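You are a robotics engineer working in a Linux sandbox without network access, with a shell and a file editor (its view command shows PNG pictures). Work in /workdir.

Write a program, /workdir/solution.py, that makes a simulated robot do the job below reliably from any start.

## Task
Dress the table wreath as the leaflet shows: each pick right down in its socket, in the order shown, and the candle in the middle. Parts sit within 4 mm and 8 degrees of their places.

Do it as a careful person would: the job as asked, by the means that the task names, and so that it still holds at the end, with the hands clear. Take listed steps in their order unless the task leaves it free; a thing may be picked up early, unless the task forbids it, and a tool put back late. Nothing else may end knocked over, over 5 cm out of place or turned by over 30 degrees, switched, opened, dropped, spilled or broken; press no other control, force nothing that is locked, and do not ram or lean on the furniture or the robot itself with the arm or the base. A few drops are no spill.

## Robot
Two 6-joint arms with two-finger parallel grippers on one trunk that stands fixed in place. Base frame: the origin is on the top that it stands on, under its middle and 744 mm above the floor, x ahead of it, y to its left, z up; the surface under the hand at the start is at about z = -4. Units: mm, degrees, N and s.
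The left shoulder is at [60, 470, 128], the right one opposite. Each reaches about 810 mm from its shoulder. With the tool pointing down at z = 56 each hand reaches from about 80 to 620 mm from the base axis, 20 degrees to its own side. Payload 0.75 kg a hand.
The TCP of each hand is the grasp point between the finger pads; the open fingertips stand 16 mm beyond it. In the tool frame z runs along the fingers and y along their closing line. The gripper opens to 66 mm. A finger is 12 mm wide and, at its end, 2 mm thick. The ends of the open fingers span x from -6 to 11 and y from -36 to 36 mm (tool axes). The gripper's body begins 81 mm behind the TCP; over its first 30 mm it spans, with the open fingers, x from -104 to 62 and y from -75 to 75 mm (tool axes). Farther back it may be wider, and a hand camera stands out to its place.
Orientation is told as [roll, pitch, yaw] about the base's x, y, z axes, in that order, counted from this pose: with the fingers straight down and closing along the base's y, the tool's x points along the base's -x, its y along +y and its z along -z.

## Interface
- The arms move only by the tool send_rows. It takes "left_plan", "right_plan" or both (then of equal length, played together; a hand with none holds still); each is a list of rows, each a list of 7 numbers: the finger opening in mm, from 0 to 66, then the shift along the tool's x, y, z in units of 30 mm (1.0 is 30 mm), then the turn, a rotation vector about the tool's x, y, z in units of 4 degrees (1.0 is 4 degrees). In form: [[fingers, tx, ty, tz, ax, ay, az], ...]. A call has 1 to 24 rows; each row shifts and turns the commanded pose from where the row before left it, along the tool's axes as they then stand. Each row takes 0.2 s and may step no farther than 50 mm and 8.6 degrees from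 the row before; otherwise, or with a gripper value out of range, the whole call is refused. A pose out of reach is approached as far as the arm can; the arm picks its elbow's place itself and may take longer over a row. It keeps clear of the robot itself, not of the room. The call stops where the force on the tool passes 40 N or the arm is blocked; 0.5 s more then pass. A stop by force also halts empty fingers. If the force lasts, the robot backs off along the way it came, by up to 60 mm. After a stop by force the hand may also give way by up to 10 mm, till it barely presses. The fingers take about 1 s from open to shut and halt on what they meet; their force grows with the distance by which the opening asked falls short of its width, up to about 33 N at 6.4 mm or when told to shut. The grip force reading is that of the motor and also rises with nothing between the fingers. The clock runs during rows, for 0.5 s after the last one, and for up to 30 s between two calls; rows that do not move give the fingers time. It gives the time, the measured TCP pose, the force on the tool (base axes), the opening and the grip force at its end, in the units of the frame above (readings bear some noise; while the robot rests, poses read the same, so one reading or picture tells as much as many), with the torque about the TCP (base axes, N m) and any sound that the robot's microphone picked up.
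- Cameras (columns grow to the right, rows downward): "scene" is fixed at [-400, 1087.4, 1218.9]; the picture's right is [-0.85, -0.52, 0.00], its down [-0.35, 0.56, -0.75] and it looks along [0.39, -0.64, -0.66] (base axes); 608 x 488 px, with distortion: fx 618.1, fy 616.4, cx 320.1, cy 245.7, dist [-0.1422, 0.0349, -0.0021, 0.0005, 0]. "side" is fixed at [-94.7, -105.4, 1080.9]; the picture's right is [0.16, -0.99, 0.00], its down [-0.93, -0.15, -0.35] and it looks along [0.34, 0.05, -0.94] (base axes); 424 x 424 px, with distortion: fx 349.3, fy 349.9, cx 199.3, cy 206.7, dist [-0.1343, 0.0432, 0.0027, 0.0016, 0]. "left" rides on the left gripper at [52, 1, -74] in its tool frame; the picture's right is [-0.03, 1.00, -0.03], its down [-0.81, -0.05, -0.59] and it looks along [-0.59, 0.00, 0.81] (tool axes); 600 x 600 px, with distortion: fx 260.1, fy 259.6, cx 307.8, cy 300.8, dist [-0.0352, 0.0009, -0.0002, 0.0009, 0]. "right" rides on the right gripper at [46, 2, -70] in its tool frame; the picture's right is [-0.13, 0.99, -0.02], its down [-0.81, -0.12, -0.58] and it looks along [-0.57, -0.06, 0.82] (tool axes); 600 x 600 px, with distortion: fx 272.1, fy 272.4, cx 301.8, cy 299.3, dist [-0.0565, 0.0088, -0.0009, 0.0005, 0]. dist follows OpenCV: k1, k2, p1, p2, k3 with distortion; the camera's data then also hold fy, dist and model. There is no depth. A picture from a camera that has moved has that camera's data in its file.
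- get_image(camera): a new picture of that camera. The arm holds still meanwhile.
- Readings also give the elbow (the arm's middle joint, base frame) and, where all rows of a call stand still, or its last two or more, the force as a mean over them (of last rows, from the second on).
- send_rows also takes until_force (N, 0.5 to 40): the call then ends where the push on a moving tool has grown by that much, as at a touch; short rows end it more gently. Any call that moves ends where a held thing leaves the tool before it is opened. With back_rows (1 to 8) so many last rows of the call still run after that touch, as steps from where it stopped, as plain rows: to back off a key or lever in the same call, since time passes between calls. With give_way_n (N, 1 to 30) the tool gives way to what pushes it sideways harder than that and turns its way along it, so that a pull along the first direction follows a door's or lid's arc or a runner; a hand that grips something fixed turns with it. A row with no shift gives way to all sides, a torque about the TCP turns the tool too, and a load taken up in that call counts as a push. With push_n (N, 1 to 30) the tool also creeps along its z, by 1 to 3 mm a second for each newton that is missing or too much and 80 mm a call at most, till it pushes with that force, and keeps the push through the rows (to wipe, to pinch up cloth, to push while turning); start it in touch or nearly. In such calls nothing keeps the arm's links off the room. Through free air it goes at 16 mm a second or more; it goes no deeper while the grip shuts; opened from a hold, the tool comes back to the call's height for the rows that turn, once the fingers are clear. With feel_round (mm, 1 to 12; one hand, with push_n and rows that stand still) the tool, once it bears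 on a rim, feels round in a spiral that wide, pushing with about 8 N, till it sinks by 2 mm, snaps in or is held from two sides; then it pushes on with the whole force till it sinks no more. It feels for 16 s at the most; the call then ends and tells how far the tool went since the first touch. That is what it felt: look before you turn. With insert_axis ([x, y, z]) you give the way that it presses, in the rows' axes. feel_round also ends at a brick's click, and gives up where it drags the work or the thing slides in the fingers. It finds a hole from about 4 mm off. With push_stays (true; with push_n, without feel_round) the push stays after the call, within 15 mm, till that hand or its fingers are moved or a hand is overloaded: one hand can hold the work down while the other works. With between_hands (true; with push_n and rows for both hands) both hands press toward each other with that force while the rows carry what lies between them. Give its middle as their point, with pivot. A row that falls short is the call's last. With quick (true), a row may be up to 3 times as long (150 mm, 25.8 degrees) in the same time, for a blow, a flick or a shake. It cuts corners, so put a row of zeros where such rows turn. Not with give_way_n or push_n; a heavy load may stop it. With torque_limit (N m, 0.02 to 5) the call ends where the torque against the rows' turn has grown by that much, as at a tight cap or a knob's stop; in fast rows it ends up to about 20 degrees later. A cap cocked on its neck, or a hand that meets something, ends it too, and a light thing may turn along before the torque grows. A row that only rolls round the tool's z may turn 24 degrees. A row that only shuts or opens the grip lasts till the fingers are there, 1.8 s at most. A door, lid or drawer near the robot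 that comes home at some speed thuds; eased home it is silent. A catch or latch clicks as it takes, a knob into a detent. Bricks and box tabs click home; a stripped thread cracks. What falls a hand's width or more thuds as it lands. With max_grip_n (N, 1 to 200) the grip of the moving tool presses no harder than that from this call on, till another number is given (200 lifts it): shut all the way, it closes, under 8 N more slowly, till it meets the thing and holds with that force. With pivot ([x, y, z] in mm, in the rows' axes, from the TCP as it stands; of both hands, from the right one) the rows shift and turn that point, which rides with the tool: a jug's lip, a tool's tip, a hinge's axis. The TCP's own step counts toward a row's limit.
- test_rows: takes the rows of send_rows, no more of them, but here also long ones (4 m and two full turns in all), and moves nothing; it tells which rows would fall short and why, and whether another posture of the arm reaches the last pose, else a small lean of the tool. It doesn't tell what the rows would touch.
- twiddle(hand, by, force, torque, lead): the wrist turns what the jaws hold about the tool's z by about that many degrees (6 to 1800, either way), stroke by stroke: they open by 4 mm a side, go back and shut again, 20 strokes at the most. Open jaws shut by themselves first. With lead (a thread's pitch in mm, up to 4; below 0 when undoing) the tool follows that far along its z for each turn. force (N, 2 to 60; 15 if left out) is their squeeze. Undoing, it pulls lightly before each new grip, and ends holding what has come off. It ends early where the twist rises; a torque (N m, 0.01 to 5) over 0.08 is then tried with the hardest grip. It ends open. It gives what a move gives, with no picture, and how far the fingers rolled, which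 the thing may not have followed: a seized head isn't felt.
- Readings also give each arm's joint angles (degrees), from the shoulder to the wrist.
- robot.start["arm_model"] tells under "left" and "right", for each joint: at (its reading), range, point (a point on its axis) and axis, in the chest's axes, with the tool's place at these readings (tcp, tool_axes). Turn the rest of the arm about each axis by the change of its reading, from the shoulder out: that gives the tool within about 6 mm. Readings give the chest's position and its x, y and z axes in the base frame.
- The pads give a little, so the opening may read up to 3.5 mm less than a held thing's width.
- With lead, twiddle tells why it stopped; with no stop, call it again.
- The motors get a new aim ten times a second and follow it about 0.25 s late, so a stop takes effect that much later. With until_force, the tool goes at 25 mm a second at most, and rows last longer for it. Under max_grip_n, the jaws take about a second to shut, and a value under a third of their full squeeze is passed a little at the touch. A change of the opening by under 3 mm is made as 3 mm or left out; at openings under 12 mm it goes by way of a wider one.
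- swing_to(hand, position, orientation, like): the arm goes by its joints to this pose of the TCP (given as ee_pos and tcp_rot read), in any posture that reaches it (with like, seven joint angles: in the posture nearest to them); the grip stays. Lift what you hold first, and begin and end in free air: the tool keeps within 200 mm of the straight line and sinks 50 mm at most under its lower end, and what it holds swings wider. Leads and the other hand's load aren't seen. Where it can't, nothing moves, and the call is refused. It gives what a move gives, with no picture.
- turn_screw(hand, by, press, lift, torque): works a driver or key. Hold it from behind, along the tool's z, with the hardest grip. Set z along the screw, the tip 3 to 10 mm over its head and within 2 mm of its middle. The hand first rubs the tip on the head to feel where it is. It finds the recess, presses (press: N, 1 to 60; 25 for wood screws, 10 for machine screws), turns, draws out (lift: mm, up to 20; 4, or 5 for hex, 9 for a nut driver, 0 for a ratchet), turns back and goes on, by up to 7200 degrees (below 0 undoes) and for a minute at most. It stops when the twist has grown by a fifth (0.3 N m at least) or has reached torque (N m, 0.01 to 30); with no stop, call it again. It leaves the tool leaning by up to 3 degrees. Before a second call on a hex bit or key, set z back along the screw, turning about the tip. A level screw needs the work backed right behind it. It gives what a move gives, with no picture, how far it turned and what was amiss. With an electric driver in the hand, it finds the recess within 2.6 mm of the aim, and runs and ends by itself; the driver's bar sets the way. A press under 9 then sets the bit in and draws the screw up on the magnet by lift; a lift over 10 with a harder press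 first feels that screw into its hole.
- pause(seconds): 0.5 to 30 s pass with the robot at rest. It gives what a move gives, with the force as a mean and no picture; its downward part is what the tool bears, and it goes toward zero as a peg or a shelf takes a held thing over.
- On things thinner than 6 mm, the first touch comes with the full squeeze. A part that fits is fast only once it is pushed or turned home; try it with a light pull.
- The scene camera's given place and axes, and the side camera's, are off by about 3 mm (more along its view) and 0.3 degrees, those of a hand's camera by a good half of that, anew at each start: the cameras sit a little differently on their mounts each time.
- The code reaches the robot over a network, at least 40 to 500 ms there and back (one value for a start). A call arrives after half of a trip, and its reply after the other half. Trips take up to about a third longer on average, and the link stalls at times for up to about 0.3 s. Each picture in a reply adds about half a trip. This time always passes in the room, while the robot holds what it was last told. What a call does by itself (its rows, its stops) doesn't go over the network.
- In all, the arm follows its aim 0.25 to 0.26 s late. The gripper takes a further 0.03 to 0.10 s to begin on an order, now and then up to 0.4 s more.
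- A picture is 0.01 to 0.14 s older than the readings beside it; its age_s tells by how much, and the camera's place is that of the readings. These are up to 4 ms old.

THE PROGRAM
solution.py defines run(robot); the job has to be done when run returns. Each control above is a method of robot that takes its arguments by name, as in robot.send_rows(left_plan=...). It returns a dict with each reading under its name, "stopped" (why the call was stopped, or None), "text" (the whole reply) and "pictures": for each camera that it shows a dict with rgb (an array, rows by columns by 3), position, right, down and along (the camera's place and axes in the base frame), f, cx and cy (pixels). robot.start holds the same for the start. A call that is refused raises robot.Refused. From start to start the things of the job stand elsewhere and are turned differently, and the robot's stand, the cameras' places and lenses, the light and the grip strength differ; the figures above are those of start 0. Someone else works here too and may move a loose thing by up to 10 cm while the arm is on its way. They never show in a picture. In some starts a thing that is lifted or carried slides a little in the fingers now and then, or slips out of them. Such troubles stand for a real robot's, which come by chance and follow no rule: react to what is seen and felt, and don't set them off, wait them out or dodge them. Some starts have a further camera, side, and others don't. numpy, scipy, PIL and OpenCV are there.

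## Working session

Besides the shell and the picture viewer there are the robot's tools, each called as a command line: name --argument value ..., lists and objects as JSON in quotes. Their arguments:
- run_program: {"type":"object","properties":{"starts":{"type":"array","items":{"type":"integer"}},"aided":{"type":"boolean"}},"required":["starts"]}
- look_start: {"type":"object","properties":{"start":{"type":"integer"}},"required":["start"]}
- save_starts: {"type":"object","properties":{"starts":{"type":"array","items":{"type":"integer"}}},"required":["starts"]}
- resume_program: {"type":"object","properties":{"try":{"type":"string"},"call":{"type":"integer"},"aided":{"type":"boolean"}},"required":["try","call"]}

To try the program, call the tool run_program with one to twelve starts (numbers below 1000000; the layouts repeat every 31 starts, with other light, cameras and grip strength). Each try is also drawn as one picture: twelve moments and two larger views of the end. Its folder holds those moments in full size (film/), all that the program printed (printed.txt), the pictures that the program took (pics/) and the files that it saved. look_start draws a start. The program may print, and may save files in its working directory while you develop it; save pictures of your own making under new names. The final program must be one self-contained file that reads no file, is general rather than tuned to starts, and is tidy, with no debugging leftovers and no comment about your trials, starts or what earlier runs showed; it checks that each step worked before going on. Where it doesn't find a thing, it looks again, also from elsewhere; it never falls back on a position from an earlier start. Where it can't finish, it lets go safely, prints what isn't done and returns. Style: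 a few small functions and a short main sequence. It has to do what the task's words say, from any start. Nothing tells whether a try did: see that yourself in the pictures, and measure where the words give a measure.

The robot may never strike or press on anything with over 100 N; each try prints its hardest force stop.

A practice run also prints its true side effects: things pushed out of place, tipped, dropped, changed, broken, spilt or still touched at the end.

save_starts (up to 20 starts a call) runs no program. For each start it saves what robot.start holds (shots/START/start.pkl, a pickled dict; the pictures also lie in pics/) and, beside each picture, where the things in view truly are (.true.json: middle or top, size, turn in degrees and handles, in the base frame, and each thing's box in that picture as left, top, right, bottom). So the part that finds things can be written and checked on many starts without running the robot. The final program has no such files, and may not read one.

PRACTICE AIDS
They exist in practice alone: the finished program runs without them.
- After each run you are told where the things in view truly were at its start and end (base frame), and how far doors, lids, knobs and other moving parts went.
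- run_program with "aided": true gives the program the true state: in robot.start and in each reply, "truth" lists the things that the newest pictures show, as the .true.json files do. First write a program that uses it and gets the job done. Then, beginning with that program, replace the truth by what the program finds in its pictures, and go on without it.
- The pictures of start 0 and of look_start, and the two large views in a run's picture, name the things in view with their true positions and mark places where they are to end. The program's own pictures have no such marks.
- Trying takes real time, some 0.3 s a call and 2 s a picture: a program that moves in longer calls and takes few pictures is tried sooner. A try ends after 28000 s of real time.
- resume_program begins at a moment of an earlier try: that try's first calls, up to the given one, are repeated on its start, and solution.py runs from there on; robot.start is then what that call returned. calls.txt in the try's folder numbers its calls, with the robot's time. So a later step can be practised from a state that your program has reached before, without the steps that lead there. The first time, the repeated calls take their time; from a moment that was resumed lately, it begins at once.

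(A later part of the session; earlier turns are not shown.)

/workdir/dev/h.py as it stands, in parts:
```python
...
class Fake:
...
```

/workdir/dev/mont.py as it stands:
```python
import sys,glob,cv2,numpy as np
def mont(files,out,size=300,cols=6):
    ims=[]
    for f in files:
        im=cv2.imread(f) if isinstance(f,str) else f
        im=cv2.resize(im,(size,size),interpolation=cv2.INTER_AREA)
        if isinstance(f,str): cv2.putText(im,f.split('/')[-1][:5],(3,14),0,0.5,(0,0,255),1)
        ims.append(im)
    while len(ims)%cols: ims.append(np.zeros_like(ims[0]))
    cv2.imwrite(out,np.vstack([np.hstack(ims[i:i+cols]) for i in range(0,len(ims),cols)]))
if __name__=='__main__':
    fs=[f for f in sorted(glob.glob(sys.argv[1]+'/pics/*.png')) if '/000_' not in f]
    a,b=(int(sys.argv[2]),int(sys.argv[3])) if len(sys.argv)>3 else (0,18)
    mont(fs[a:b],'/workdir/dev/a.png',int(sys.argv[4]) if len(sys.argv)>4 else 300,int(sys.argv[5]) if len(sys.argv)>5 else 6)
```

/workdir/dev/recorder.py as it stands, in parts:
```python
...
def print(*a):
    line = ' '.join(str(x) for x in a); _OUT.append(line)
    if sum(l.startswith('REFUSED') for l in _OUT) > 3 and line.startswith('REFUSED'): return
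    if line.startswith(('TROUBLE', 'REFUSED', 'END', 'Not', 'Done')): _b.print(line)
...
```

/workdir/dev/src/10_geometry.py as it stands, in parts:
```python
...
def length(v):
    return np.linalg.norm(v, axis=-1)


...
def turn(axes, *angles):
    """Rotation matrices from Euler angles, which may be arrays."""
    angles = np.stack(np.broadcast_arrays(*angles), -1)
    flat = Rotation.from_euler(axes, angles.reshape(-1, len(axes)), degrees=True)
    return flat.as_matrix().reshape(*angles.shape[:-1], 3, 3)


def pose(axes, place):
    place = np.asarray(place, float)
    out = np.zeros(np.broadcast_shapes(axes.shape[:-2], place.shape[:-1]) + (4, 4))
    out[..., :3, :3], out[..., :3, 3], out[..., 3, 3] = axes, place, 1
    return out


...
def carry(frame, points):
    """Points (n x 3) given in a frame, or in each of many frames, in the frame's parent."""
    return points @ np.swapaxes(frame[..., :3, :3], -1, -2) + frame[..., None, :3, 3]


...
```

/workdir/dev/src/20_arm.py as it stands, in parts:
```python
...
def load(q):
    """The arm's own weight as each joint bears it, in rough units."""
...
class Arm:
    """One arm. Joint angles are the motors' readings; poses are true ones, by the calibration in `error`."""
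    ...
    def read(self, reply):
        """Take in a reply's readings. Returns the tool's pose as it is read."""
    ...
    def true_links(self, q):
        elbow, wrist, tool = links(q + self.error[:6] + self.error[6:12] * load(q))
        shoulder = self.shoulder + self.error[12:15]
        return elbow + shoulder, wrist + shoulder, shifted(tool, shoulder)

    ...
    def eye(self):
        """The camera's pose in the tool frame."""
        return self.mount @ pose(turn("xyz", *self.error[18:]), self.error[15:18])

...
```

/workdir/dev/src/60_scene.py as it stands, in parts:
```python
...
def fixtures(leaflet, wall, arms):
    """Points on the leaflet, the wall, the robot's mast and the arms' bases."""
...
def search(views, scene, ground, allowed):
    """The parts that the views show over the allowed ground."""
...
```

run_program --starts '[5]' --aided true

```text
start 5: the program ran to its end; ended at 317 s after 514 calls; force stops 0; side effects: none; picture: runs/016_start5/film.png
truly, at the start (base frame, mm): straw wreath middle [342.0, 2.0, 16.0], turned -111.0 degrees; pumpkin pick middle [162.0, 316.0, 24.0], turned -165.0 degrees; pine cone pick middle [226.0, -439.0, 6.0], turned -171.0 degrees; gourd pick middle [453.0, 249.0, 30.0], turned 155.0 degrees; heather pick middle [437.0, -235.0, 44.0], turned 26.0 degrees; pumpkin pick middle [354.0, -315.0, 29.0], turned 115.0 degrees; pine cone pick middle [376.0, 257.0, 37.0], turned 25.0 degrees; gourd pick middle [122.0, -83.0, 26.0], turned -100.0 degrees; heather pick middle [529.0, 238.0, 44.0], turned -176.0 degrees; pumpkin pick middle [540.0, 323.0, 29.0], turned -152.0 degrees; pine cone pick middle [431.0, -320.0, 37.0], turned 171.0 degrees; gourd pick middle [462.0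, 331.0, 30.0], turned 174.0 degrees; heather pick middle [360.0, -229.0, 44.0], turned -2.0 degrees; pillar candle middle [139.0, -320.0, 32.0], turned 120.0 degrees; pick holder middle [356.0, -273.0, 4.0], turned -94.0 degrees; leaflet middle [655.0, -33.0, 132.0], turned -99.0 degrees
truly, at the end (base frame, mm): straw wreath middle [342.0, 2.0, 16.0], turned -111.0 degrees; pumpkin pick middle [162.0, 316.0, 24.0], turned -165.0 degrees; pine cone pick middle [226.0, -439.0, 6.0], turned -171.0 degrees; gourd pick middle [453.0, 249.0, 30.0], turned 155.0 degrees; heather pick middle [437.0, -235.0, 44.0], turned 26.0 degrees; pumpkin pick middle [354.0, -315.0, 29.0], turned 115.0 degrees; pine cone pick middle [376.0, 257.0, 37.0], turned 25.0 degrees; gourd pick middle [122.0, -83.0, 26.0], turned -100.0 degrees; heather pick middle [529.0, 238.0, 44.0], turned -176.0 degrees; pumpkin pick middle [540.0, 323.0, 29.0], turned -152.0 degrees; pine cone pick middle [431.0, -320.0, 37.0], turned 171.0 degrees; gourd pick middle [462.0, 331.0, 30.0], turned 174.0 degrees; heather pick middle [360.0, -229.0, 44.0], turned -2.0 degrees; pillar candle middle [139.0, -320.0, 32.0], turned 120.0 degrees; leaflet middle [655.0, -33.0, 132.0], turned -99.0 degrees; pick holder middle [356.0, -273.0, 4.0], turned -94.0 degrees
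```

```bash
cd /workdir; python3 - <<'EOF'
import re,numpy as np,pickle
np.set_printoptions(precision=1,suppress=True,linewidth=200)
for blk in open('runs/016_start5/out.txt').read().split('posture')[1:]:
    V=[np.array(re.findall(r'\[(.*?)\]',l)[0].split(),float) for l in blk.strip().split('\n') if '[' in l]
    print(V[0].round(),'lat',np.array([np.hypot(*v[:2]) for v in V[1:]]),'z',np.array([v[2] for v in V[1:]]))
GL,D=pickle.load(open('runs/016_start5/dbg.pkl','rb'))
for i in (0,1,230,280): print(D[i][1][:420])
EOF
```

```text
[-49.  13.  87. -33.  84.  98.] lat [0.9 0.8 0.7 1.1 0.2 0.4 0.2 0.3 0.1 0.1] z [-3.5 -0.7  0.  -0.6  0.2 -0.3 -0.4  0.8 -0.1  0. ]
[-62.  -2. 107. -22.  49.  42.] lat [1.  0.4 0.6 0.9 0.7 0.7 0.2 0.5 0.2 0.1] z [-0.4 -0.4 -0.1 -1.6  1.3  0.1 -0.4  0.   0.3  0.2]
[-62.   5.  98. -31.  62.  67.] lat [1.6 0.4 0.6 0.7 0.4 0.5 0.2 0.4 0.6 0.6] z [-2.   1.3 -1.3 -0.1 -0.4 -0.1 -0.2  0.2 -0.3  0.6]
[-44.  44.  35. -33. 109. 100.] lat [1.1 1.  0.5 0.4 0.4 0.5 0.2 0.5 0.3 0.4] z [ 0.5 -1.4 -0.   0.5  0.2 -0.3 -0.5  0.2 -0.2 -0.1]
[-61.  10.  92. -32.  65.  71.] lat [2.2 0.4 0.6 0.7 0.6 0.4 0.5 0.4 0.3 0.7] z [-1.6 -0.5 -0.1 -0.3 -0.  -0.2 -0.5  0.4  0.6  1.4]
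[-48.  25.  68. -28.  68.  59.] lat [1.6 0.1 0.5 0.9 0.1 0.2 0.5 0.9 0.5 0.5] z [-0.5 -1.1  0.1 -0.2  0.3 -0.3 -0.3  0.5  0.3  0.3]
[-63.  22.  72.  33.  82. -87.] lat [2.7 1.7 0.1 0.6 0.2 0.3 0.4 0.7 0.4 0.3] z [ 0.5  1.6  0.  -2.1 -0.2 -0.7  0.3  0.5  0.7  0.2]
[ 58.   7.  94.  24.  53. -47.] lat [1.6 0.3 0.9 0.8 0.7 0.4 0.8 0.1 0.4 0.2] z [-2.9 -1.7  0.1  0.2 -0.3  0.3 -0.7  0.1  0.6  0.8]
[58. 39. 44. -5. 63. 10.] lat [2.5 0.2 0.7 0.7 0.8 0.6 0.9 0.4 0.6 0.2] z [ 1.7 -3.6 -0.4  1.  -1.8  0.1  2.  -0.2 -2.1  0.8]
[ 44.  30.  60.  28.  71. -59.] lat [2.2 0.8 0.7 0.9 0.3 0.3 0.2 0.3 0.5 0.3] z [ 0.3 -0.2 -0.7 -1.2  1.2  1.2 -0.9  0.1  0.2  0.1]
[ 70.  18.  78. -29.  65.  64.] lat [2.8 1.1 0.9 0.6 0.3 0.4 0.7 0.8 0.4 0.5] z [ 0.4 -0.8 -0.9 -0.1 -0.5 -0.1  0.6 -0.5 -0.2 -0.1]
[  62.   33.   55.   32.   99. -100.] lat [0.7 0.5 0.1 1.1 0.6 0.1 0.7 0.7 0.4 0.9] z [-2.7  1.  -0.  -1.6 -1.2 -0.1 -0.1 -1.  -0.9 -1.4]
[ 56.  22.  73. -14.  54.  27.] lat [1.6 0.5 0.6 0.5 0.4 0.4 0.2 0.5 0.2 0.3] z [-0.8 -1.7  0.6 -0.1  0.3 -0.3  0.1 -0.4  0.3 -0.2]
[ 69.  28.  64. -30.  74.  68.] lat [3.1 0.3 0.1 0.4 0.4 0.4 0.7 0.2 0.7 0.3] z [-0.7 -2.5  0.8  0.1 -1.1  0.5 -0.4  0.8 -1.4 -0.4]
every row is in reach
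left hand would fall short: row 24 (row 24: the arm would meet the robot's body; short by 6.0 mm and 5.0 degrees; no clear posture reaches the last pose from here; it does with the tool turned by [-9.0, -12.0, 1.0] degrees about the base axes)
every row is in reach
left hand would fall short: row 22, 23, 24 (row 22: the arm would meet the robot's body; short by 15.0 mm and 0.0 degrees; no clear posture reaches the last pose from here)
```

```bash
cd /workdir; cat > dev/e4.py <<'EOF'
exec(open('/workdir/dev/h.py').read())
import re
GL,D=pickle.load(open('runs/016_start5/dbg.pkl','rb'))
L=pickle.load(open('runs/016_start5/log.pkl','rb'));arm=Arm(Fake(L[0][2]),'left')
fx=cKDTree(fixtures(pose(np.eye(3),[3000,0,0]),np.array([[3000.,0,0]]),[arm]))
def feats(q):
    e,w,t=arm.true_links(q);c=carry(t,HAND_BALLS[:,:3]);d,i=fx.query(c);g=d-HAND_BALLS[:,3];k=g.argmin()
    u=turn('ZY',q[0],q[1])[:,2];r=c-arm.shoulder;h=length(r-np.clip(r@u,0,300)[:,None]*u)-HAND_BALLS[:,3]
    return g[k],k,fx.data[i[k]]-arm.shoulder*[1,1,0],h.min(),h.argmin(),(r@u)[h.argmin()]
ok=[]
for n,(path,text) in enumerate(D):
    m=re.search(r'\(row (\d+): ([^;]*); short by ([\d.]+)',text)
    if m:
        r=int(m[1]);f=feats(path[r]);g=feats(path[r-1]);ok+=[feats(q) for q in path[max(r-3,0):r]]
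        if f[0]>-8: print(n,m[2][-12:],m[3],path[r].round(),'fix %.0f/%.0f'%(f[0],g[0]),HAND_BALLS[f[1],:3].round(),f[2].round(),'up %.0f/%.0f ball %d at %.0f'%(f[3],g[3],f[4],f[5]))
    else: ok+=[feats(q) for q in path[-3:]]
print(np.percentile([o[0] for o in ok],[0,2,5,10]),np.percentile([o[3] for o in ok],[0,2,5,10]),sum('short' in t for _,t in D))
for q in ([-42.0,-20,142.7,-19.2,83.5,143.9],[-103.3,-9.5,145.6,21.7,70,-145.4],[35.4,-24.4,143.6,-7.6,73.4,-89.3]): print(feats(np.array(q)))
EOF
python3 dev/e4.py | sed 's/np.float64//g' | cut -c1-170 | awk 'NR%2==0 || /^[\[(]/'
```

```text
4 robot's body 10.0 [ 24. -28. 162.  60.  92.  39.] fix -5/-5 [-19. -66. -89.] [  0.  58. 160.] up 57/57 ball 7 at 10
8 robot's body 17.0 [-68.  -4. 148. -26. 105. -92.] fix 8/6 [-16.  42. -30.] [-29. -50. 160.] up 62/64 ball 51 at 47
12 robot's body 10.0 [ -9.  -2. 139.  -7.  89.  91.] fix 12/25 [  7. -32.  15.] [ 64. -17.  80.] up 85/94 ball 42 at -29
14 robot's body 3.0 [-17.  -3. 156.  54.  45.  60.] fix 16/32 [ -92.    0. -117.] [ 98. -68.  10.] up 114/117 ball 7 at -57
16 robot's body 7.0 [-57.   4. 150.  32.  79. -56.] fix 11/20 [  8. -39. -17.] [ 98. -44.  10.] up 86/94 ball 0 at -18
20 robot's body 9.0 [-25. -27. 151.   6.  65. -54.] fix 35/44 [  9.  42. -30.] [66.  0. 80.] up 94/101 ball 52 at -61
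23 robot's body 5.0 [ 75. -30. 144.   9. 103. -74.] fix -1/-2 [-8. 35.  3.] [-41.  41. 160.] up 43/51 ball 23 at 6
27 robot's body 12.0 [ -2.   2. 146. -18.  67.  71.] fix 10/20 [ -5. -32.  15.] [ 98. -84.  10.] up 119/126 ball 54 at -47
30 robot's body 7.0 [  87.  -38.  150.   25.   94. -102.] fix -6/-2 [  9.  42. -30.] [-50.  29. 160.] up 57/61 ball 52 at 13
34 robot's body 6.0 [ 16. -11. 163. -56.  76.  66.] fix 15/16 [ 50.   0. -80.] [ 41. -41. 110.] up 73/74 ball 0 at -26
38 robot's body 7.0 [ 30. -33. 149.  -4.  80.  64.] fix 2/10 [ 12. -44. -46.] [ 56.  15. 150.] up 62/71 ball 54 at -23
40 robot's body 17.0 [-43.  -4. 141.  -2. 100.  18.] fix 3/18 [  7. -32.  15.] [ 15. -56. 110.] up 64/76 ball 26 at -23
43 robot's body 6.0 [ 30. -10. 144. -16.  99. -51.] fix -3/3 [-12.  39. -17.] [ 56.  15. 130.] up 51/60 ball 33 at -15
46 robot's body 16.0 [ 67. -25. 159.  57.  78.  64.] fix 9/13 [ -92.    0. -117.] [17. 64. 80.] up 75/76 ball 3 at -73
50 robot's body 14.0 [ 98.  -9. 149.  32.  80. 103.] fix 20/28 [ -92.    0. -117.] [ 15.  56. 130.] up 77/86 ball 3 at -14
52 robot's body 3.0 [ 57. -22. 158. -52.  95. -63.] fix -4/6 [ -92.    0. -117.] [ 41.  41. 110.] up 56/59 ball 3 at -53
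57 robot's body 6.0 [ 49.  -6. 159. -59.  52.  21.] fix 16/25 [-19.  66. -89.] [98. 92. 10.] up 123/130 ball 5 at -8
59 robot's body 5.0 [-92. -32. 167.  63.  57. -84.] fix 14/20 [   0.    0. -160.] [ 15. -56. 160.] up 79/86 ball 5 at -17
62 robot's body 15.0 [-55.  -2. 154.  28.  43. -38.] fix 9/13 [ 12. -44. -46.] [  98. -100.   10.] up 118/122 ball 0 at -74
65 robot's body 7.0 [  85.    7.  167.   64.  105. -104.] fix 11/13 [  35.    0. -102.] [-41.  41. 130.] up 69/70 ball 1 at 9
69 robot's body 26.0 [ 79.  -4. 148.  39.  89. -30.] fix 40/45 [ 50.   0. -80.] [-15.  56. 160.] up 99/105 ball 0 at 23
71 robot's body 6.0 [ 34.  -2. 142.  15.  71.  29.] fix 11/16 [ -5. -32.  15.] [90. 84. 10.] up 124/129 ball 54 at -51
73 robot's body 12.0 [-55.  -6. 156. -38. 115.  45.] fix -2/-3 [ 12.  44. -46.] [-29. -50. 140.] up 50/55 ball 0 at 64
75 robot's body 18.0 [ 29.  -9. 140. -11.  87.  11.] fix 39/53 [ 7. 32. 15.] [57. 33. 70.] up 113/123 ball 0 at 25
78 robot's body 3.0 [  1.   4. 147. -55.  81. -83.] fix 29/40 [ -92.    0. -117.] [66.  0. 80.] up 103/113 ball 3 at -38
80 robot's body 11.0 [-21. -19. 142. -14.  90.  35.] fix 39/48 [ 50.   0. -80.] [ 56. -15. 160.] up 103/112 ball 0 at 20
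82 robot's body 9.0 [  8. -16. 145. -12.  85. 101.] fix 7/17 [  7. -32.  15.] [ 64. -17.  80.] up 70/79 ball 50 at -25
86 robot's body 14.0 [-13.   1. 153. -41.  59.  20.] fix -8/-4 [  9.  42. -30.] [ 98. -84.  10.] up 115/118 ball 0 at -35
89 robot's body 4.0 [-88. -42. 160.   2.  42.  91.] fix 10/12 [  1. -66. -89.] [ -0. -58. 120.] up 67/69 ball 14 at -60
91 robot's body 5.0 [-46.  -2. 155.  52.  72. -25.] fix 29/38 [-19. -66. -89.] [ 98. -68.  10.] up 113/116 ball 0 at -7
93 robot's body 10.0 [  44.  -10.  165.   62.   39. -113.] fix 7/12 [ 50.   0. -80.] [ 58. 100.  10.] up 92/99 ball 6 at 15
95 robot's body 9.0 [-33. -17. 156. -23.  43. -72.] fix 4/9 [-10.  37.  -6.] [  90. -100.   10.] up 90/93 ball 13 at -62
97 robot's body 3.0 [ -91.  -12.  160.   40.   83. -103.] fix -2/4 [ 50.   0. -80.] [ 33. -57.  80.] up 62/66 ball 20 at 31
99 robot's body 9.0 [ 39. -24. 145. -17. 105. -46.] fix -6/-4 [-16.  42. -30.] [ 50.  29. 160.] up 41/48 ball 33 at 4
102 robot's body 17.0 [-62. -27. 145. -12.  94. -56.] fix -5/-2 [  9.  42. -30.] [ 15. -56. 160.] up 50/57 ball 40 at -15
104 robot's body 5.0 [ 39. -41. 144. -14. 107.  49.] fix 0/7 [ 7. 33. 10.] [ 56.  15. 130.] up 54/63 ball 23 at -32
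108 robot's body 10.0 [-31. -29. 145.  -3. 102. -72.] fix 6/1 [-16.  42. -30.] [ 58.   0. 160.] up 21/31 ball 22 at -2
111 robot's body 4.0 [-20. -37. 141.  -8. 111.  -9.] fix 5/5 [-12.  39. -17.] [ 58.   0. 160.] up 35/44 ball 23 at 12
114 robot's body 3.0 [-66. -48. 153.  42. 108.   2.] fix -1/7 [-19. -66. -89.] [ 41. -41. 160.] up 55/63 ball 14 at 11
118 robot's body 14.0 [  9. -19. 145.  -3. 101.   5.] fix 1/4 [ 7. 35.  3.] [ 50.  29. 120.] up 49/61 ball 23 at -29
120 robot's body 7.0 [-88.  -8. 152. -16.  44.  78.] fix 25/35 [  8. -39. -17.] [ -38. -100.   10.] up 114/119 ball 14 at -50
122 robot's body 8.0 [ 31. -22. 144.  -7. 109. -14.] fix -3/-1 [-12.  39. -17.] [ 41.  41. 150.] up 24/39 ball 23 at 8
124 robot's body 15.0 [-80.   7. 150. -40. 104. -53.] fix 9/15 [-19.  66. -89.] [ -0. -58. 160.] up 63/70 ball 13 at 42
126 robot's body 8.0 [  -7.  -31.  165.   51.   57. -106.] fix 22/28 [   0.    0. -160.] [ 58.   0. 160.] up 84/87 ball 20 at -22
128 robot's body 4.0 [ 68. -42. 155.  15.  59.  74.] fix -3/-1 [  1. -66. -89.] [ 15.  56. 150.] up 58/63 ball 14 at -28
131 robot's body 6.0 [ 72. -31. 142. -20. 111. -28.] fix 8/5 [-12.  39. -17.] [ 41.  41. 160.] up 51/56 ball 27 at 14
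133 robot's body 5.0 [ -9.   0. 145.  11.  64.  35.] fix 9/25 [  7. -33.  10.] [98. -4. 10.] up 125/133 ball 54 at -64
135 robot's body 6.0 [-67. -21. 164. -63.  65. -45.] fix 17/19 [-19.  66. -89.] [-29. -50. 110.] up 76/76 ball 13 at -33
137 robot's body 17.0 [-49.   2. 153. -35.  49. -94.] fix 18/28 [ -92.    0. -117.] [ 98. -68.  10.] up 107/110 ball 3 at -60
139 robot's body 9.0 [-83.  10. 150.  10.  40.  89.] fix 1/4 [ 12. -44. -46.] [  50. -100.   10.] up 117/119 ball 7 at -59
141 robot's body 9.0 [ 92.   2. 156.  48.  30.  48.] fix 13/23 [-19. -66. -89.] [-30. 100.  10.] up 131/134 ball 7 at -86
143 robot's body 10.0 [ 30. -37. 151.  18.  74. -93.] fix 11/17 [  1.  66. -89.] [ 29.  50. 160.] up 72/76 ball 52 at -38
146 robot's body 14.0 [ 53.  -8. 138. -10.  94.  36.] fix 39/53 [ 7. 32. 15.] [47. 47. 80.] up 103/112 ball 26 at -30
149 robot's body 6.0 [  4.  -5. 136.  -2.  86.  53.] fix 40/51 [  7. -32.  15.] [ 64. -17.  80.] up 112/120 ball 42 at -36
151 robot's body 9.0 [ 10. -42. 148. -25. 114.  36.] fix -1/0 [  8.  39. -17.] [ 41. -41. 160.] up 49/53 ball 44 at 5
155 robot's body 9.0 [-34. -13. 142.  -6.  91. -95.] fix 6/15 [-8. 35.  3.] [ 41. -41. 110.] up 65/74 ball 39 at -23
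160 robot's body 17.0 [ 44. -19. 152.   7.  52.  33.] fix 2/14 [  7. -32.  15.] [98. 92. 10.] up 114/119 ball 0 at -56
162 robot's body 4.0 [  8. -11. 143. -14.  91.  80.] fix 19/29 [  7. -33.  10.] [ 50. -29. 110.] up 78/87 ball 42 at -20
169 robot's body 5.0 [-108.   21.  153.  -63.  120.   54.] fix 49/50 [ 50.   0. -80.] [-41. -41. 160.] up 89/91 ball 0 at 75
172 robot's body 9.0 [ 98. -15. 160. -39.  52.  20.] fix 8/13 [  8.  39. -17.] [ 42. 100.  10.] up 92/94 ball 0 at -53
177 robot's body 13.0 [ 78. -30. 162.  56. 102. -28.] fix 6/6 [  1. -66. -89.] [-41.  41. 130.] up 62/64 ball 14 at -27
181 robot's body 5.0 [-34.   5. 152.  58.  60.  69.] fix -1/8 [ -92.    0. -117.] [ 98. -76.  10.] up 123/124 ball 3 at -74
186 robot's body 3.0 [-81. -17. 157.  50.  70.  17.] fix 20/23 [  1. -66. -89.] [ 41. -41. 110.] up 78/81 ball 14 at -40
188 robot's body 4.0 [-62.  -5. 141.  19. 112.  42.] fix -2/1 [ -8. -35.   3.] [ 50. -29. 160.] up 54/58 ball 24 at 23
190 robot's body 5.0 [-63. -42. 142.  15. 109.  44.] fix 22/16 [  7. -32.  15.] [ 56.  15. 160.] up 43/53 ball 24 at 11
195 robot's body 5.0 [ -8.  -5. 152.  43. 101. -39.] fix 18/24 [ 50.   0. -80.] [ 50.  29. 160.] up 76/82 ball 0 at 40
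197 robot's body 10.0 [-52. -28. 164. -69. 110. -48.] fix 4/9 [ -92.    0. -117.] [ -0. -58. 120.] up 57/57 ball 13 at 57
200 robot's body 17.0 [-33. -30. 148. -19.  82.  33.] fix 12/21 [ 50.   0. -80.] [ 41. -41. 160.] up 78/87 ball 0 at -1
204 robot's body 11.0 [ 44.  -5. 152.  44.  61.  33.] fix 32/39 [-19. -66. -89.] [33. 57. 80.] up 100/104 ball 14 at -40
207 robot's body 5.0 [ 37. -15. 156. -21.  32. 144.] fix 29/37 [ 12. -44. -46.] [ 98. 100.  10.] up 116/117 ball 7 at -80
209 robot's body 6.0 [-23. -49. 146. -16. 102.  85.] fix 2/2 [ -0. -35.   3.] [-15. -56. 160.] up 54/61 ball 38 at 11
213 robot's body 11.0 [ 55. -16. 157.  27.  51. 115.] fix -2/12 [ -92.    0. -117.] [ 50.  29. 110.] up 58/71 ball 3 at -41
217 robot's body 7.0 [ 21.  12. 153. -65.  68. -61.] fix -7/2 [ -92.    0. -117.] [98. 28. 10.] up 125/124 ball 13 at -6
311 robot's body 4.0 [-84.  12. 113. -16.  37.  35.] fix -4/15 [ -92.    0. -117.] [ -34. -470.  200.] up 288/288 ball 6 at 189
[-45.08 -28.76 -18.63  -9.09] [22.64 42.84 50.74 58.79] 219
((31.1195980968076), np.int64(53), array([ 29.  , -50.23, 150.  ]), (91.1986740885841), np.int64(53), (-14.302732795222818))
((30.104537512625523), np.int64(23), array([  18., -100.,   10.]), (96.88954404575533), np.int64(13), (-10.832119966750646))
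((33.245313406974795), np.int64(13), array([ 50.23,  29.  , 160.  ]), (98.26382118690816), np.int64(13), (8.790624188482218))
```

```bash
cd /workdir; cat dev/build.sh; wc -l dev/src/*; cat dev/src/10_geometry* dev/src/20_arm*
```

```text
#!/bin/sh
cd /workdir
if [ "$1" = final ]; then cat dev/src/*.py | grep -v '#D$' > solution.py; else cat dev/src/*.py dev/recorder.py > solution.py; fi
python3 -c "import ast;ast.parse(open('/workdir/solution.py').read())" && wc -l solution.py
   94 dev/src/10_geometry.py
  176 dev/src/20_arm.py
   82 dev/src/30_view.py
  139 dev/src/40_wreath.py
  138 dev/src/50_parts.py
  137 dev/src/60_scene.py
  143 dev/src/70_plan.py
  179 dev/src/80_skills.py
   56 dev/src/90_main.py
 1144 total
"""Dress the table wreath as its leaflet shows.

Both arms are first calibrated on the wreath's sockets while they survey the table. Each part is then
found, gripped with the hand leaning so that its camera sees the peg, measured in the hand, set into its
socket with light touches, and checked. Lengths are in mm, angles in degrees, poses are 4 x 4 matrices.
"""
from collections import namedtuple

import cv2
import numpy as np
from scipy.ndimage import gaussian_filter
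from scipy.optimize import least_squares, linear_sum_assignment
from scipy.spatial import cKDTree
from scipy.spatial.transform import Rotation

UP = np.array([0.0, 0.0, 1.0])
RANDOM = np.random.default_rng(0)


class Trouble(Exception):
    """A step did not work."""


# ---------------------------------------------------------------- geometry

def unit(v):
    return v / (np.linalg.norm(v, axis=-1, keepdims=True) + 1e-12)


def length(v):
    return np.linalg.norm(v, axis=-1)


def angle_between(a, b):
    return np.degrees(np.arccos(np.clip((unit(a) * unit(b)).sum(-1), -1, 1)))


def bearing(v):
    return np.degrees(np.arctan2(v[..., 1], v[..., 0]))


def level(angle):
    """Level unit vectors with these bearings."""
    a = np.radians(angle)
    return np.stack([np.cos(a), np.sin(a), 0 * a], -1)


def grid(*values):
    """All combinations of the values, one to a row."""
    return np.stack(np.meshgrid(*values, indexing="ij"), -1).reshape(-1, len(values)).astype(float)


def patch(middle, reach, step=1.0):
    """A level square of points (rows x columns x 3) round a middle."""
    steps = np.arange(-reach, reach + step / 2, step)
    return middle + grid(steps, steps, [0]).reshape(len(steps), -1, 3)


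def turn(axes, *angles):
    """Rotation matrices from Euler angles, which may be arrays."""
    angles = np.stack(np.broadcast_arrays(*angles), -1)
    flat = Rotation.from_euler(axes, angles.reshape(-1, len(axes)), degrees=True)
    return flat.as_matrix().reshape(*angles.shape[:-1], 3, 3)


def pose(axes, place):
    place = np.asarray(place, float)
    out = np.zeros(np.broadcast_shapes(axes.shape[:-2], place.shape[:-1]) + (4, 4))
    out[..., :3, :3], out[..., :3, 3], out[..., 3, 3] = axes, place, 1
    return out


def shifted(frame, by):
    return pose(frame[..., :3, :3], frame[..., :3, 3] + by)


def carry(frame, points):
    """Points (n x 3) given in a frame, or in each of many frames, in the frame's parent."""
    return points @ np.swapaxes(frame[..., :3, :3], -1, -2) + frame[..., None, :3, 3]


def leaning(place, heading, lean):
    """Tool poses that point down and lean toward a heading, with the hand's camera on the low side."""
    return pose(turn("ZY", heading, 180 - np.asarray(lean, float)), place)


def pointing(axis):
    """Rotation matrices whose z runs along these axes."""
    return turn("ZYZ", bearing(axis), angle_between(axis, UP), -bearing(axis))


def lathe(profile, count=24):
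    """Points on a body that is round about z, from pairs of height and radius."""
    return np.concatenate([z * UP + r * level(np.arange(count) * 360 / count) for z, r in profile])
# ---------------------------------------------------------------- arms

UPPER_ARM, FOREARM, HAND, ELBOW_BEND = 305.85, 300.0, 199.7, 11.23
JOINT_RANGE = np.array([[-130, -70, 24, -120, 14, -166], [130, 66, 170, 120, 121, 166]])
REST = np.array([0.0, -35, 110, 0, 95, 0])
FINGERS_DOWN = np.diag([-1.0, 1, -1])
OPEN = 62.0


def links(q):
    """Elbow, wrist and tool pose, from the shoulder, for joint angles (... x 6)."""
    waist, shoulder, bend, roll, pitch, spin = np.moveaxis(q, -1, 0)
    elbow = UPPER_ARM * turn("ZY", waist, shoulder + ELBOW_BEND)[..., 2]
    forearm = turn("ZY", waist, shoulder + bend)
    wrist = elbow + FOREARM * forearm[..., 2]
    tool = forearm @ turn("ZYZ", roll, pitch, spin)
    return elbow, wrist, pose(tool, wrist + HAND * tool[..., 2])


def inverse(tool):
    """Joint angles, elbow up, for tool poses from the shoulder; too far a pose gives a straight elbow."""
    wrist = tool[..., :3, 3] - HAND * tool[..., :3, 2]
    reach, slope = length(wrist), angle_between(wrist, UP)
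    upper, lower = (np.degrees(np.arccos(np.clip((a * a + reach ** 2 - b * b) / (2 * a * reach), -1, 1)))
                    for a, b in ((UPPER_ARM, FOREARM), (FOREARM, UPPER_ARM)))
    hand = np.swapaxes(turn("ZY", bearing(wrist), slope + lower), -1, -2) @ tool[..., :3, :3]
    return np.stack([bearing(wrist), slope - upper - ELBOW_BEND, upper + lower + ELBOW_BEND, bearing(hand[..., 2]),
                     angle_between(hand[..., 2], UP), bearing(hand[..., 2, :] * [-1, 1, 0])], -1)


def load(q):
    """The arm's own weight as each joint bears it, in rough units."""
    elbow, wrist, tool = links(q)
    fore, hand = wrist - elbow, tool[..., :3, 3] - wrist
    out, axes = level(q[..., 0]), turn("ZYZ", q[..., 0], q[..., 1] + q[..., 2], q[..., 3])
    moment = np.cross(UP, hand)
    return np.stack([0 * out, (elbow + 0.55 * fore + 0.15 * hand) * out, (fore + 0.27 * hand) * out,
                     moment * axes[..., 2], moment * axes[..., 1], 0 * out], -2).sum(-1) / 300


def slack(q):
    """How far the joints are from the nearest end of their range."""
    return np.minimum(q - JOINT_RANGE[0], JOINT_RANGE[1] - q).min(-1)


def camera_pose(picture):
    axes = np.column_stack([picture["right"], picture["down"], picture["along"]])
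    return pose(Rotation.from_matrix(axes).as_matrix(), picture["position"])


class Arm:
    """One arm. Joint angles are the motors' readings; poses are true ones, by the calibration in `error`."""
    ERROR_SIZES = np.array([2, 2, 2, 4, 3, 4] + [0.01, 0.5, 0.7, 0.3, 0.3, 0.01] + [4, 4, 2] + [1.5] * 3 + [0.2] * 3)

    def __init__(self, robot, name):
        self.robot, self.name, self.side = robot, name, 1 if name == "left" else -1
        self.signs = np.array([-self.side, 1, 1, -self.side, 1, -self.side])
        self.shoulder = np.add(robot.start["chest position"], robot.start["arm_model"][name]["point"][1])
        self.error = np.zeros(21)  # joint offsets, sag, the shoulder's shift, the camera's shift and turn
        self.trail = np.zeros((2, 6))  # learnt lag of each joint, going back and going forward
        self.fingers, self.squeeze, self.cast, self.held = OPEN, 200, None, None
        self.mount = np.linalg.inv(self.read(robot.start)) @ camera_pose(robot.start["pictures"][name])
        self.command = self.q

    def read(self, reply):
        """Take in a reply's readings. Returns the tool's pose as it is read."""
        tool = pose(turn("xyz", *reply[self.name + "_tcp_rot"]) @ FINGERS_DOWN, reply[self.name + "_ee_pos"])
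        angles = np.delete(reply[self.name + "_joint angles"], 2) * self.signs
        self.q = (inverse(shifted(tool, -self.shoulder)) + angles) / 2
        self.opening = reply[self.name + "_opening"]
        self.force = np.array(reply[self.name + "_contact_force"])  #D
        if reply.get("stopped") or "out of reach" in reply.get("text", ""):
            self.command = self.q
            raise Trouble(reply["stopped"] or "the arm fell short")
        if self.held and self.opening < 8:
            raise Trouble(f"the {self.held.kind.name} has left the hand")
        return tool

    def true_links(self, q):
        elbow, wrist, tool = links(q + self.error[:6] + self.error[6:12] * load(q))
        shoulder = self.shoulder + self.error[12:15]
        return elbow + shoulder, wrist + shoulder, shifted(tool, shoulder)

    def tool(self, q=None):
        return self.true_links(self.q if q is None else q)[2]

    def eye(self):
        """The camera's pose in the tool frame."""
        return self.mount @ pose(turn("xyz", *self.error[18:]), self.error[15:18])

    def joints(self, tool):
        q = inverse(shifted(tool, -self.shoulder - self.error[12:15])) - self.error[:6]
        return q - self.error[6:12] * load(q)

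    def lag(self, q, way):
        """How far the joints come to rest from their command, by weight and friction, when going this way."""
        weight = load(q)
        friction = [0.17, 0.45, 0.1, 0.17, 0.28, 0.22] + [0, 0.55, 0.33, 0, 0, 0] * abs(weight)
        learnt = self.trail.mean(0) + way * (self.trail[1] - self.trail[0]) / 2
        return [0, 0.25, 0, 0, 0, 0] + [0, 0.8, 0.38, 0.3, 0.3, 0] * weight - way * friction + learnt

    def aim(self, command):
        """Command these joint angles outright, which is exact, whereas rows scatter and drift."""
        tool = shifted(links(command)[2], self.shoulder)
        angles = Rotation.from_matrix(tool[:3, :3] @ FINGERS_DOWN).as_euler("xyz", degrees=True)
        try:
            reply = self.robot.swing_to(hand=self.name, position=tool[:3, 3].tolist(), orientation=angles.tolist(),
                                        like=np.insert(command * self.signs, 2, 0).tolist())
        except self.robot.Refused as e:
            print("REFUSED", e)  #D
            self.play(np.linspace(self.command, command, 3))
        else:
            self.command = command
            self.read(reply)

    def play(self, commands):
        """Send one row for each set of joint angles."""
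        for batch in np.array_split(commands, -(-len(commands) // 24)):
            tools = links(np.vstack([self.command, batch]))[2]
            steps = np.linalg.inv(tools[:-1]) @ tools[1:]
            turns = Rotation.from_matrix(steps[:, :3, :3]).as_rotvec(degrees=True)
            rows = np.column_stack([np.full(len(steps), self.fingers), steps[:, :3, 3] / 30, turns / 4])
            reply = self.robot.send_rows(**{self.name + "_plan": rows.tolist()}, max_grip_n=self.squeeze)
            self.command = batch[-1]
            self.read(reply)

    def sweep(self, *postures):
        """Go through these postures, joint by joint, and come to rest."""
        commands = [self.command]
        for q in postures:
            goal = q - self.lag(q, np.clip(q - commands[-1], -1, 1))
            fine = links(np.linspace(commands[-1], goal, 11))[2]
            steps = np.linalg.inv(fine[:-1]) @ fine[1:]
            spin = np.degrees(Rotation.from_matrix(steps[:, :3, :3]).magnitude())
            count = 2 + int(10 * max(length(steps[:, :3, 3]).max() / 35, spin.max() / 7.5))
            commands += list(np.linspace(commands[-1], goal, count + 1)[1:])
        self.play(commands[1:])
        self.aim(self.command)
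        self.trail *= 0.7

    def glide(self, shift):
        """Shift the hand in a straight line."""
        shares = np.linspace(0, 1, 4 + int(length(shift) / 10))
        path = self.joints(shifted(self.tool(), shares[:, None] * shift))
        self.play(path - self.lag(path, np.clip(4 * np.gradient(path, shares, axis=0), -1, 1)))

    def brace(self, tool):
        """Take up the joints' friction for a move to this pose, and set the hand's bearing for it."""
        q = self.joints(pose(tool[:3, :3], self.tool()[:3, 3]))
        self.aim(q - self.lag(q, np.clip(4 * (self.joints(tool) - q), -1, 1)))

    def step(self, point, goal, free=True):
        """Bring a point that rides with the hand to a goal close by. Returns how far off it ends.

        The command is only shifted, since turns are carried out coarsely. A joint stays where it is until the
        command drags it along; in free air, the arm learns by how much each one lags."""
        tool, edges = links(self.command)[2], [self.lag(self.q, way) for way in (1, -1)]
        for _ in range(40):
            command = inverse(tool)
            q = np.clip(self.q, *(command + edges))
            tool = shifted(tool, 0.5 * (goal - carry(self.tool(q), point)[0]))
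        before = self.q
        self.aim(command)
        GL.append((self.name, free, before, q, self.q, self.command, self.trail.copy()))  #D
        if free:
            way = np.sign(q + self.q - 2 * before)
            self.trail += np.clip(self.q - q, -0.5, 0.5) * (0.6 + np.outer([-0.2, 0.2], way))
        print("      step", carry(self.tool(), point)[0] - goal, "" if free else self.force)  #D
        return carry(self.tool(), point)[0] - goal

    def grip(self, fingers, squeeze=200):
        self.fingers, self.squeeze, self.held = fingers, squeeze, None
        self.play([self.command] * 3)

    def look(self):
        return View(self, self.robot.get_image(camera=self.name)["pictures"][self.name])
```

```bash
cd /workdir; cat dev/src/80_skills* dev/src/90_main*
```

```text
# ---------------------------------------------------------------- handling

def look(arm, scene):
    return arm.look().classify(scene.table)


def side_look(arm, scene, part, tool):
    """A close picture of a part from another side than a tool pose will see it from."""
    heading, lean, back = grid(SPINS, [0, 15, 30], [90, 130, 180]).T
    tools = along_tool(leaning(part.middle, heading, lean), -back[:, None])
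    apart = angle_between((tools @ arm.eye())[:, :3, 3] - part.middle, (tool @ arm.eye())[:3, 3] - part.middle)
    cost = awkwardness(arm, [tools, shifted(tools, -20 * UP)], scene, scene.obstacles())
    travel(arm, arm.joints(tools[np.argmin(cost + abs(apart - 50) / 5 + back / 40)]), scene)
    return look(arm, scene)


def regrip(arm, scene, part, move):
    """The best tool pose for taking a part as it is now seen, near the one that was planned."""
    planned, obstacles = move.part.frame @ move.grip, scene.obstacles(but=part)
    lean = np.copysign(angle_between(move.grip[:3, 2], -UP), -move.grip[2, 0])
    styles, fuss = grips(part, [lean])
    tools = (part.frame @ styles).reshape(-1, 4, 4)
    change = np.degrees(Rotation.from_matrix(tools[:, :3, :3] @ planned[:3, :3].T).magnitude())
    cost = (taking_cost(arm, part.frame @ styles, scene, obstacles) + fuss).ravel() + change / 10
    return tools[cost.argmin()] if cost.min() < NEVER and change[cost.argmin()] < 35 else None


def take(scene, move):
    """Look closely at a part, grip it and lift it. Returns False if it lies so that the plan won't do."""
    arm, part, tool = move.arm, move.part, move.part.frame @ move.grip
    views = [side_look(arm, scene, part, along_tool(tool, -60))]
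    travel(arm, arm.joints(along_tool(tool, -60)), scene)
    views.append(look(arm, scene))
    part, plain = recognise(part, views, scene.surface)
    print("    close", part.middle - move.part.middle, part.axis, round(plain, 2), check(part, scene))  #D
    if plain < 0.4:
        raise Trouble(f"the {part.kind.name} is not where it was")
    scene.parts[scene.parts.index(move.part)] = part
    tool = regrip(arm, scene, part, move)
    if tool is None:
        return False
    arm.run_in(tool, np.outer([-55, -35, -18, -6, 0], tool[:3, 2]), [0, 0, 0])
    seen, plain = fit(part, [look(arm, scene)], scene.surface, trust=(2, 3))
    print("    at", (seen.middle - part.middle) @ tool[:3, :3], round(plain.mean(), 2))  #D
    if plain.mean() < 0.3:
        raise Trouble(f"the {part.kind.name} is no longer there")
    arm.step(shifted(tool, seen.middle - part.middle))
    arm.grip(0, part.kind.squeeze)
    print("    gripped", arm.opening / scene.scale)  #D
    if arm.opening < 20:
        raise Trouble(f"the {part.kind.name} was missed")
    scene.parts.remove(part)
    held = seen.at(np.linalg.inv(arm.tool()) @ seen.frame)
    arm.held = held.about(held.middle * [1, 0, 1], held.axis)
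    arm.glide(50 * UP)
    return True


def measure(view, scene, spread):
    """How the part really sits in the hand, if within so many degrees of how it was."""
    held = view.arm.held
    part = held.at(view.tool @ held.frame)
    starts = [part]
    if spread:
        part = fit(part, [view], scene.surface, (8, 6, 4, 3), (3, 2))[0]
        axes = unit(part.axis + RANDOM.uniform(-1, 1, (1500, 3)) * np.radians(spread))
        starts += [part.about(part.middle, axis) for axis in likely_axes(part, [view], axes, 1)]
    part, plain = max((fit(start, [view], scene.surface, (4, 3, 2, 1.5, 1.2, 1.2), (1.5, 6)) for start in starts),
                      key=lambda result: (result[1] - 0.25).sum())
    now = part.at(np.linalg.inv(view.tool) @ part.frame)
    print("      held", now.middle, now.foot, "moved", now.foot - held.foot, round(plain.mean(), 2), check(part, scene)); dump(view, part)  #D
    if plain.mean() < 0.25:
        raise Trouble(f"the {held.kind.name} is not seen in the hand")
    return now


def has_slid(view, scene):
    now, held = measure(view, scene, 0), view.arm.held
    return length(now.middle - held.middle) > 2 or length(now.foot - held.foot) > 6


def inspect(arm, scene, toward):
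    """Hold the part with bare table behind its foot, on the way to a posture, and measure it."""
    q = np.clip((arm.q + toward) / 2 + RANDOM.normal(size=(6000, 6)) * [25, 20, 25, 25, 25, 50], *JOINT_RANGE)
    tools = arm.tool(q)
    eye, foot = (tools @ arm.eye())[:, :3, 3], (tools @ arm.held.frame)[:, :3, 3]
    ray = unit(foot - eye)
    behind = foot + ray * (scene.table - foot[:, 2:]) / np.minimum(ray[:, 2:], -0.01)
    good = (cKDTree(scene.bare).query(behind)[0] < CELL) & (abs(foot[:, 2] - scene.table - 110) < 60) & (slack(q) > 3)
    good &= (ray[:, 2] < -0.6) & ((tools @ arm.held.frame)[:, 2, 2] > 0.5)
    q, obstacles = q[good], scene.obstacles()
    sight = obstacles.query(np.linspace(foot[good], behind[good], 10))[0].min(0)
    room = gaps(arm, q, scene, obstacles).min(-1)
    score = np.minimum(sight, 55) + 3 * np.minimum(room, 25) - length(q - toward) / 8 - length(q - arm.q) / 10
    travel(arm, q[score.argmax()], scene)
    arm.held = measure(look(arm, scene), scene, 25)


def leaving_pose(arm, scene, frames):
    tools = leaving_poses(frames, np.linalg.inv(arm.held.frame)).reshape(-1, 4, 4)
    cost = taking_cost(arm, tools, scene, scene.obstacles())
    if cost.min() >= NEVER:
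        raise Trouble(f"the {arm.held.kind.name} sits badly in the hand")
    return tools[cost.argmin()]


def hover(arm, tool):
    """Come down to just above a pose, until the held part's foot is in line with it."""
    for _ in range(3):
        if length(arm.run_in(tool, np.outer([14, 10.5, 7, 3.5], UP), arm.held.foot)[:2]) < 0.6:
            break


def lower(arm, tool, depths):
    """Go down from a pose by these steps, until something holds the part up. Returns the depth reached."""
    for depth in depths:
        arm.step(shifted(tool, -depth * UP), free=False)
        reached = (tool - arm.tool())[2] @ np.r_[arm.held.foot, 1]
        print("      lower", round(depth, 1), (arm.tool() - tool)[:3] @ np.r_[arm.held.foot, 1], arm.force)  #D
        if reached < depth - 2.2:
            break
    return reached


def insert(arm, scene, place):
    """Put the foot of the held part into its socket or the cup. Where it lands on the rim, look and aim again."""
    low = 0
    for attempt in range(8):
        inspect(arm, scene, arm.joints(leaving_pose(arm, scene, release_frames(scene, [place]))))
        goal = release_frames(scene, [place])
        tool, depth = leaving_pose(arm, scene, goal), scene.wreath.mouths[place, 2] - goal[0, 2, 3]
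        travel(arm, arm.joints(shifted(tool, (depth + 32) * UP)), scene)
        arm.run_in(tool, np.outer([depth + 24, depth + 18], UP), arm.held.foot)
        view = look(arm, scene)
        scene.wreath = follow(scene.wreath, view, 15)
        if has_slid(view, scene):
            continue
        mouth = scene.wreath.mouths[place]
        mouth = mouth + (mouth - view.eye) * low / (view.eye - mouth)[2]
        tool = shifted(tool, mouth - goal[0, :3, 3] + 0.3 * attempt * level(137.0 * attempt))
        hover(arm, tool)
        reached = lower(arm, tool, np.linspace(0, depth, 6))
        if reached > 8 and not has_slid(look(arm, scene), scene):
            return
        print("      RETRY"); dump(look(arm, scene), arm.held.at(arm.tool() @ arm.held.frame), mouth)  #D
        if reached < 5:
            low = np.clip(low + reached - 0.5, -4, 4)
        arm.glide((reached + 30) * UP)
    raise Trouble(f"the {arm.held.kind.name} does not go in")


def let_go(arm, scene, part):
    """Open the hand, draw it back and note where the part has come to rest."""
    arm.grip(OPEN)
    arm.glide(-55 * arm.tool()[:3, 2])
    seen, plain = fit(part, [look(arm, scene)], scene.surface, trust=(2, 6))
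    print("    left", seen.middle - part.middle, seen.axis, round(plain.mean(), 2), check(seen, scene))  #D
    scene.parts.append(seen)
    if plain.mean() < 0.3:
        raise Trouble(f"the {part.kind.name} did not stay where it was put")
    return seen


def lay_down(arm, scene, frames):
    """Leave the held part on the table, in one of these frames."""
    tool = leaving_pose(arm, scene, frames)
    travel(arm, arm.joints(shifted(tool, 45 * UP)), scene)
    arm.run_in(tool, np.outer([25, 12, 6], UP), arm.held.middle)
    lower(arm, tool, [-3, 0])
    let_go(arm, scene, arm.held.at(tool @ arm.held.frame))


def put_in(arm, scene, place):
    insert(arm, scene, place)
    part = let_go(arm, scene, arm.held.at(pose(np.eye(3), scene.wreath.seats[place])))
    if scene.place_of(part) != place:
        raise Trouble(f"the {part.kind.name} is not right down in its place")


# ---------------------------------------------------------------- the job

def park(arm, scene):
    if abs(arm.q - REST).max() > 5:
        travel(arm, REST, scene)


def withdraw(arm, scene):
    """After trouble: lay down what the hand still holds, open it and bring it clear."""
    if arm.held and arm.opening > 8:
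        arm.glide(30 * UP)
        lay_down(arm, scene, resting_frames(scene, arm.held, 40))
    elif abs(arm.q - REST).max() > 5:
        arm.grip(OPEN)
        arm.glide(-30 * arm.tool()[:3, 2])


def dress(arms, scene):
    """Put the parts in their places, in the leaflet's order."""
    for _ in range(30):
        if not scene.missing():
            break
        move = plan(arms, scene, scene.missing()[0])
        print(f"MOVE {move.part.kind.name} {move.arm.name} -> {move.place} lean {angle_between(move.grip[:3, 2], -UP):.0f} call {len(REC.log)}")  #D
        for arm in arms:
            if arm is not move.arm:
                park(arm, scene)
        if take(scene, move):
            lay_down(move.arm, scene, move.rests) if move.place is None else put_in(move.arm, scene, move.place)


def attempt(step, *arguments):
    """Do a step and return its result; if it doesn't work, say why and return None."""
    try:
        return step(*arguments)
    except Trouble as trouble:
        print("TROUBLE", len(REC.log), trouble)  #D
        print(f"Trouble: {trouble}.")


def run(robot):
    arms = [Arm(robot, name) for name in ("left", "right")]
    for arm in arms:
        arm.sweep(REST)
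    scene = survey(arms, None)
    for _ in range(5):
        attempt(dress, arms, scene)
        for arm in arms:
            attempt(withdraw, arm, scene)
            attempt(park, arm, scene)
        scene = survey(arms, scene.wreath)
        if not scene.missing():
            return print("Done: the wreath is dressed.")
    print("Not done:", ", ".join(f"{len(scene.empty(kind))} x {kind.name}" for kind in scene.missing()))
```

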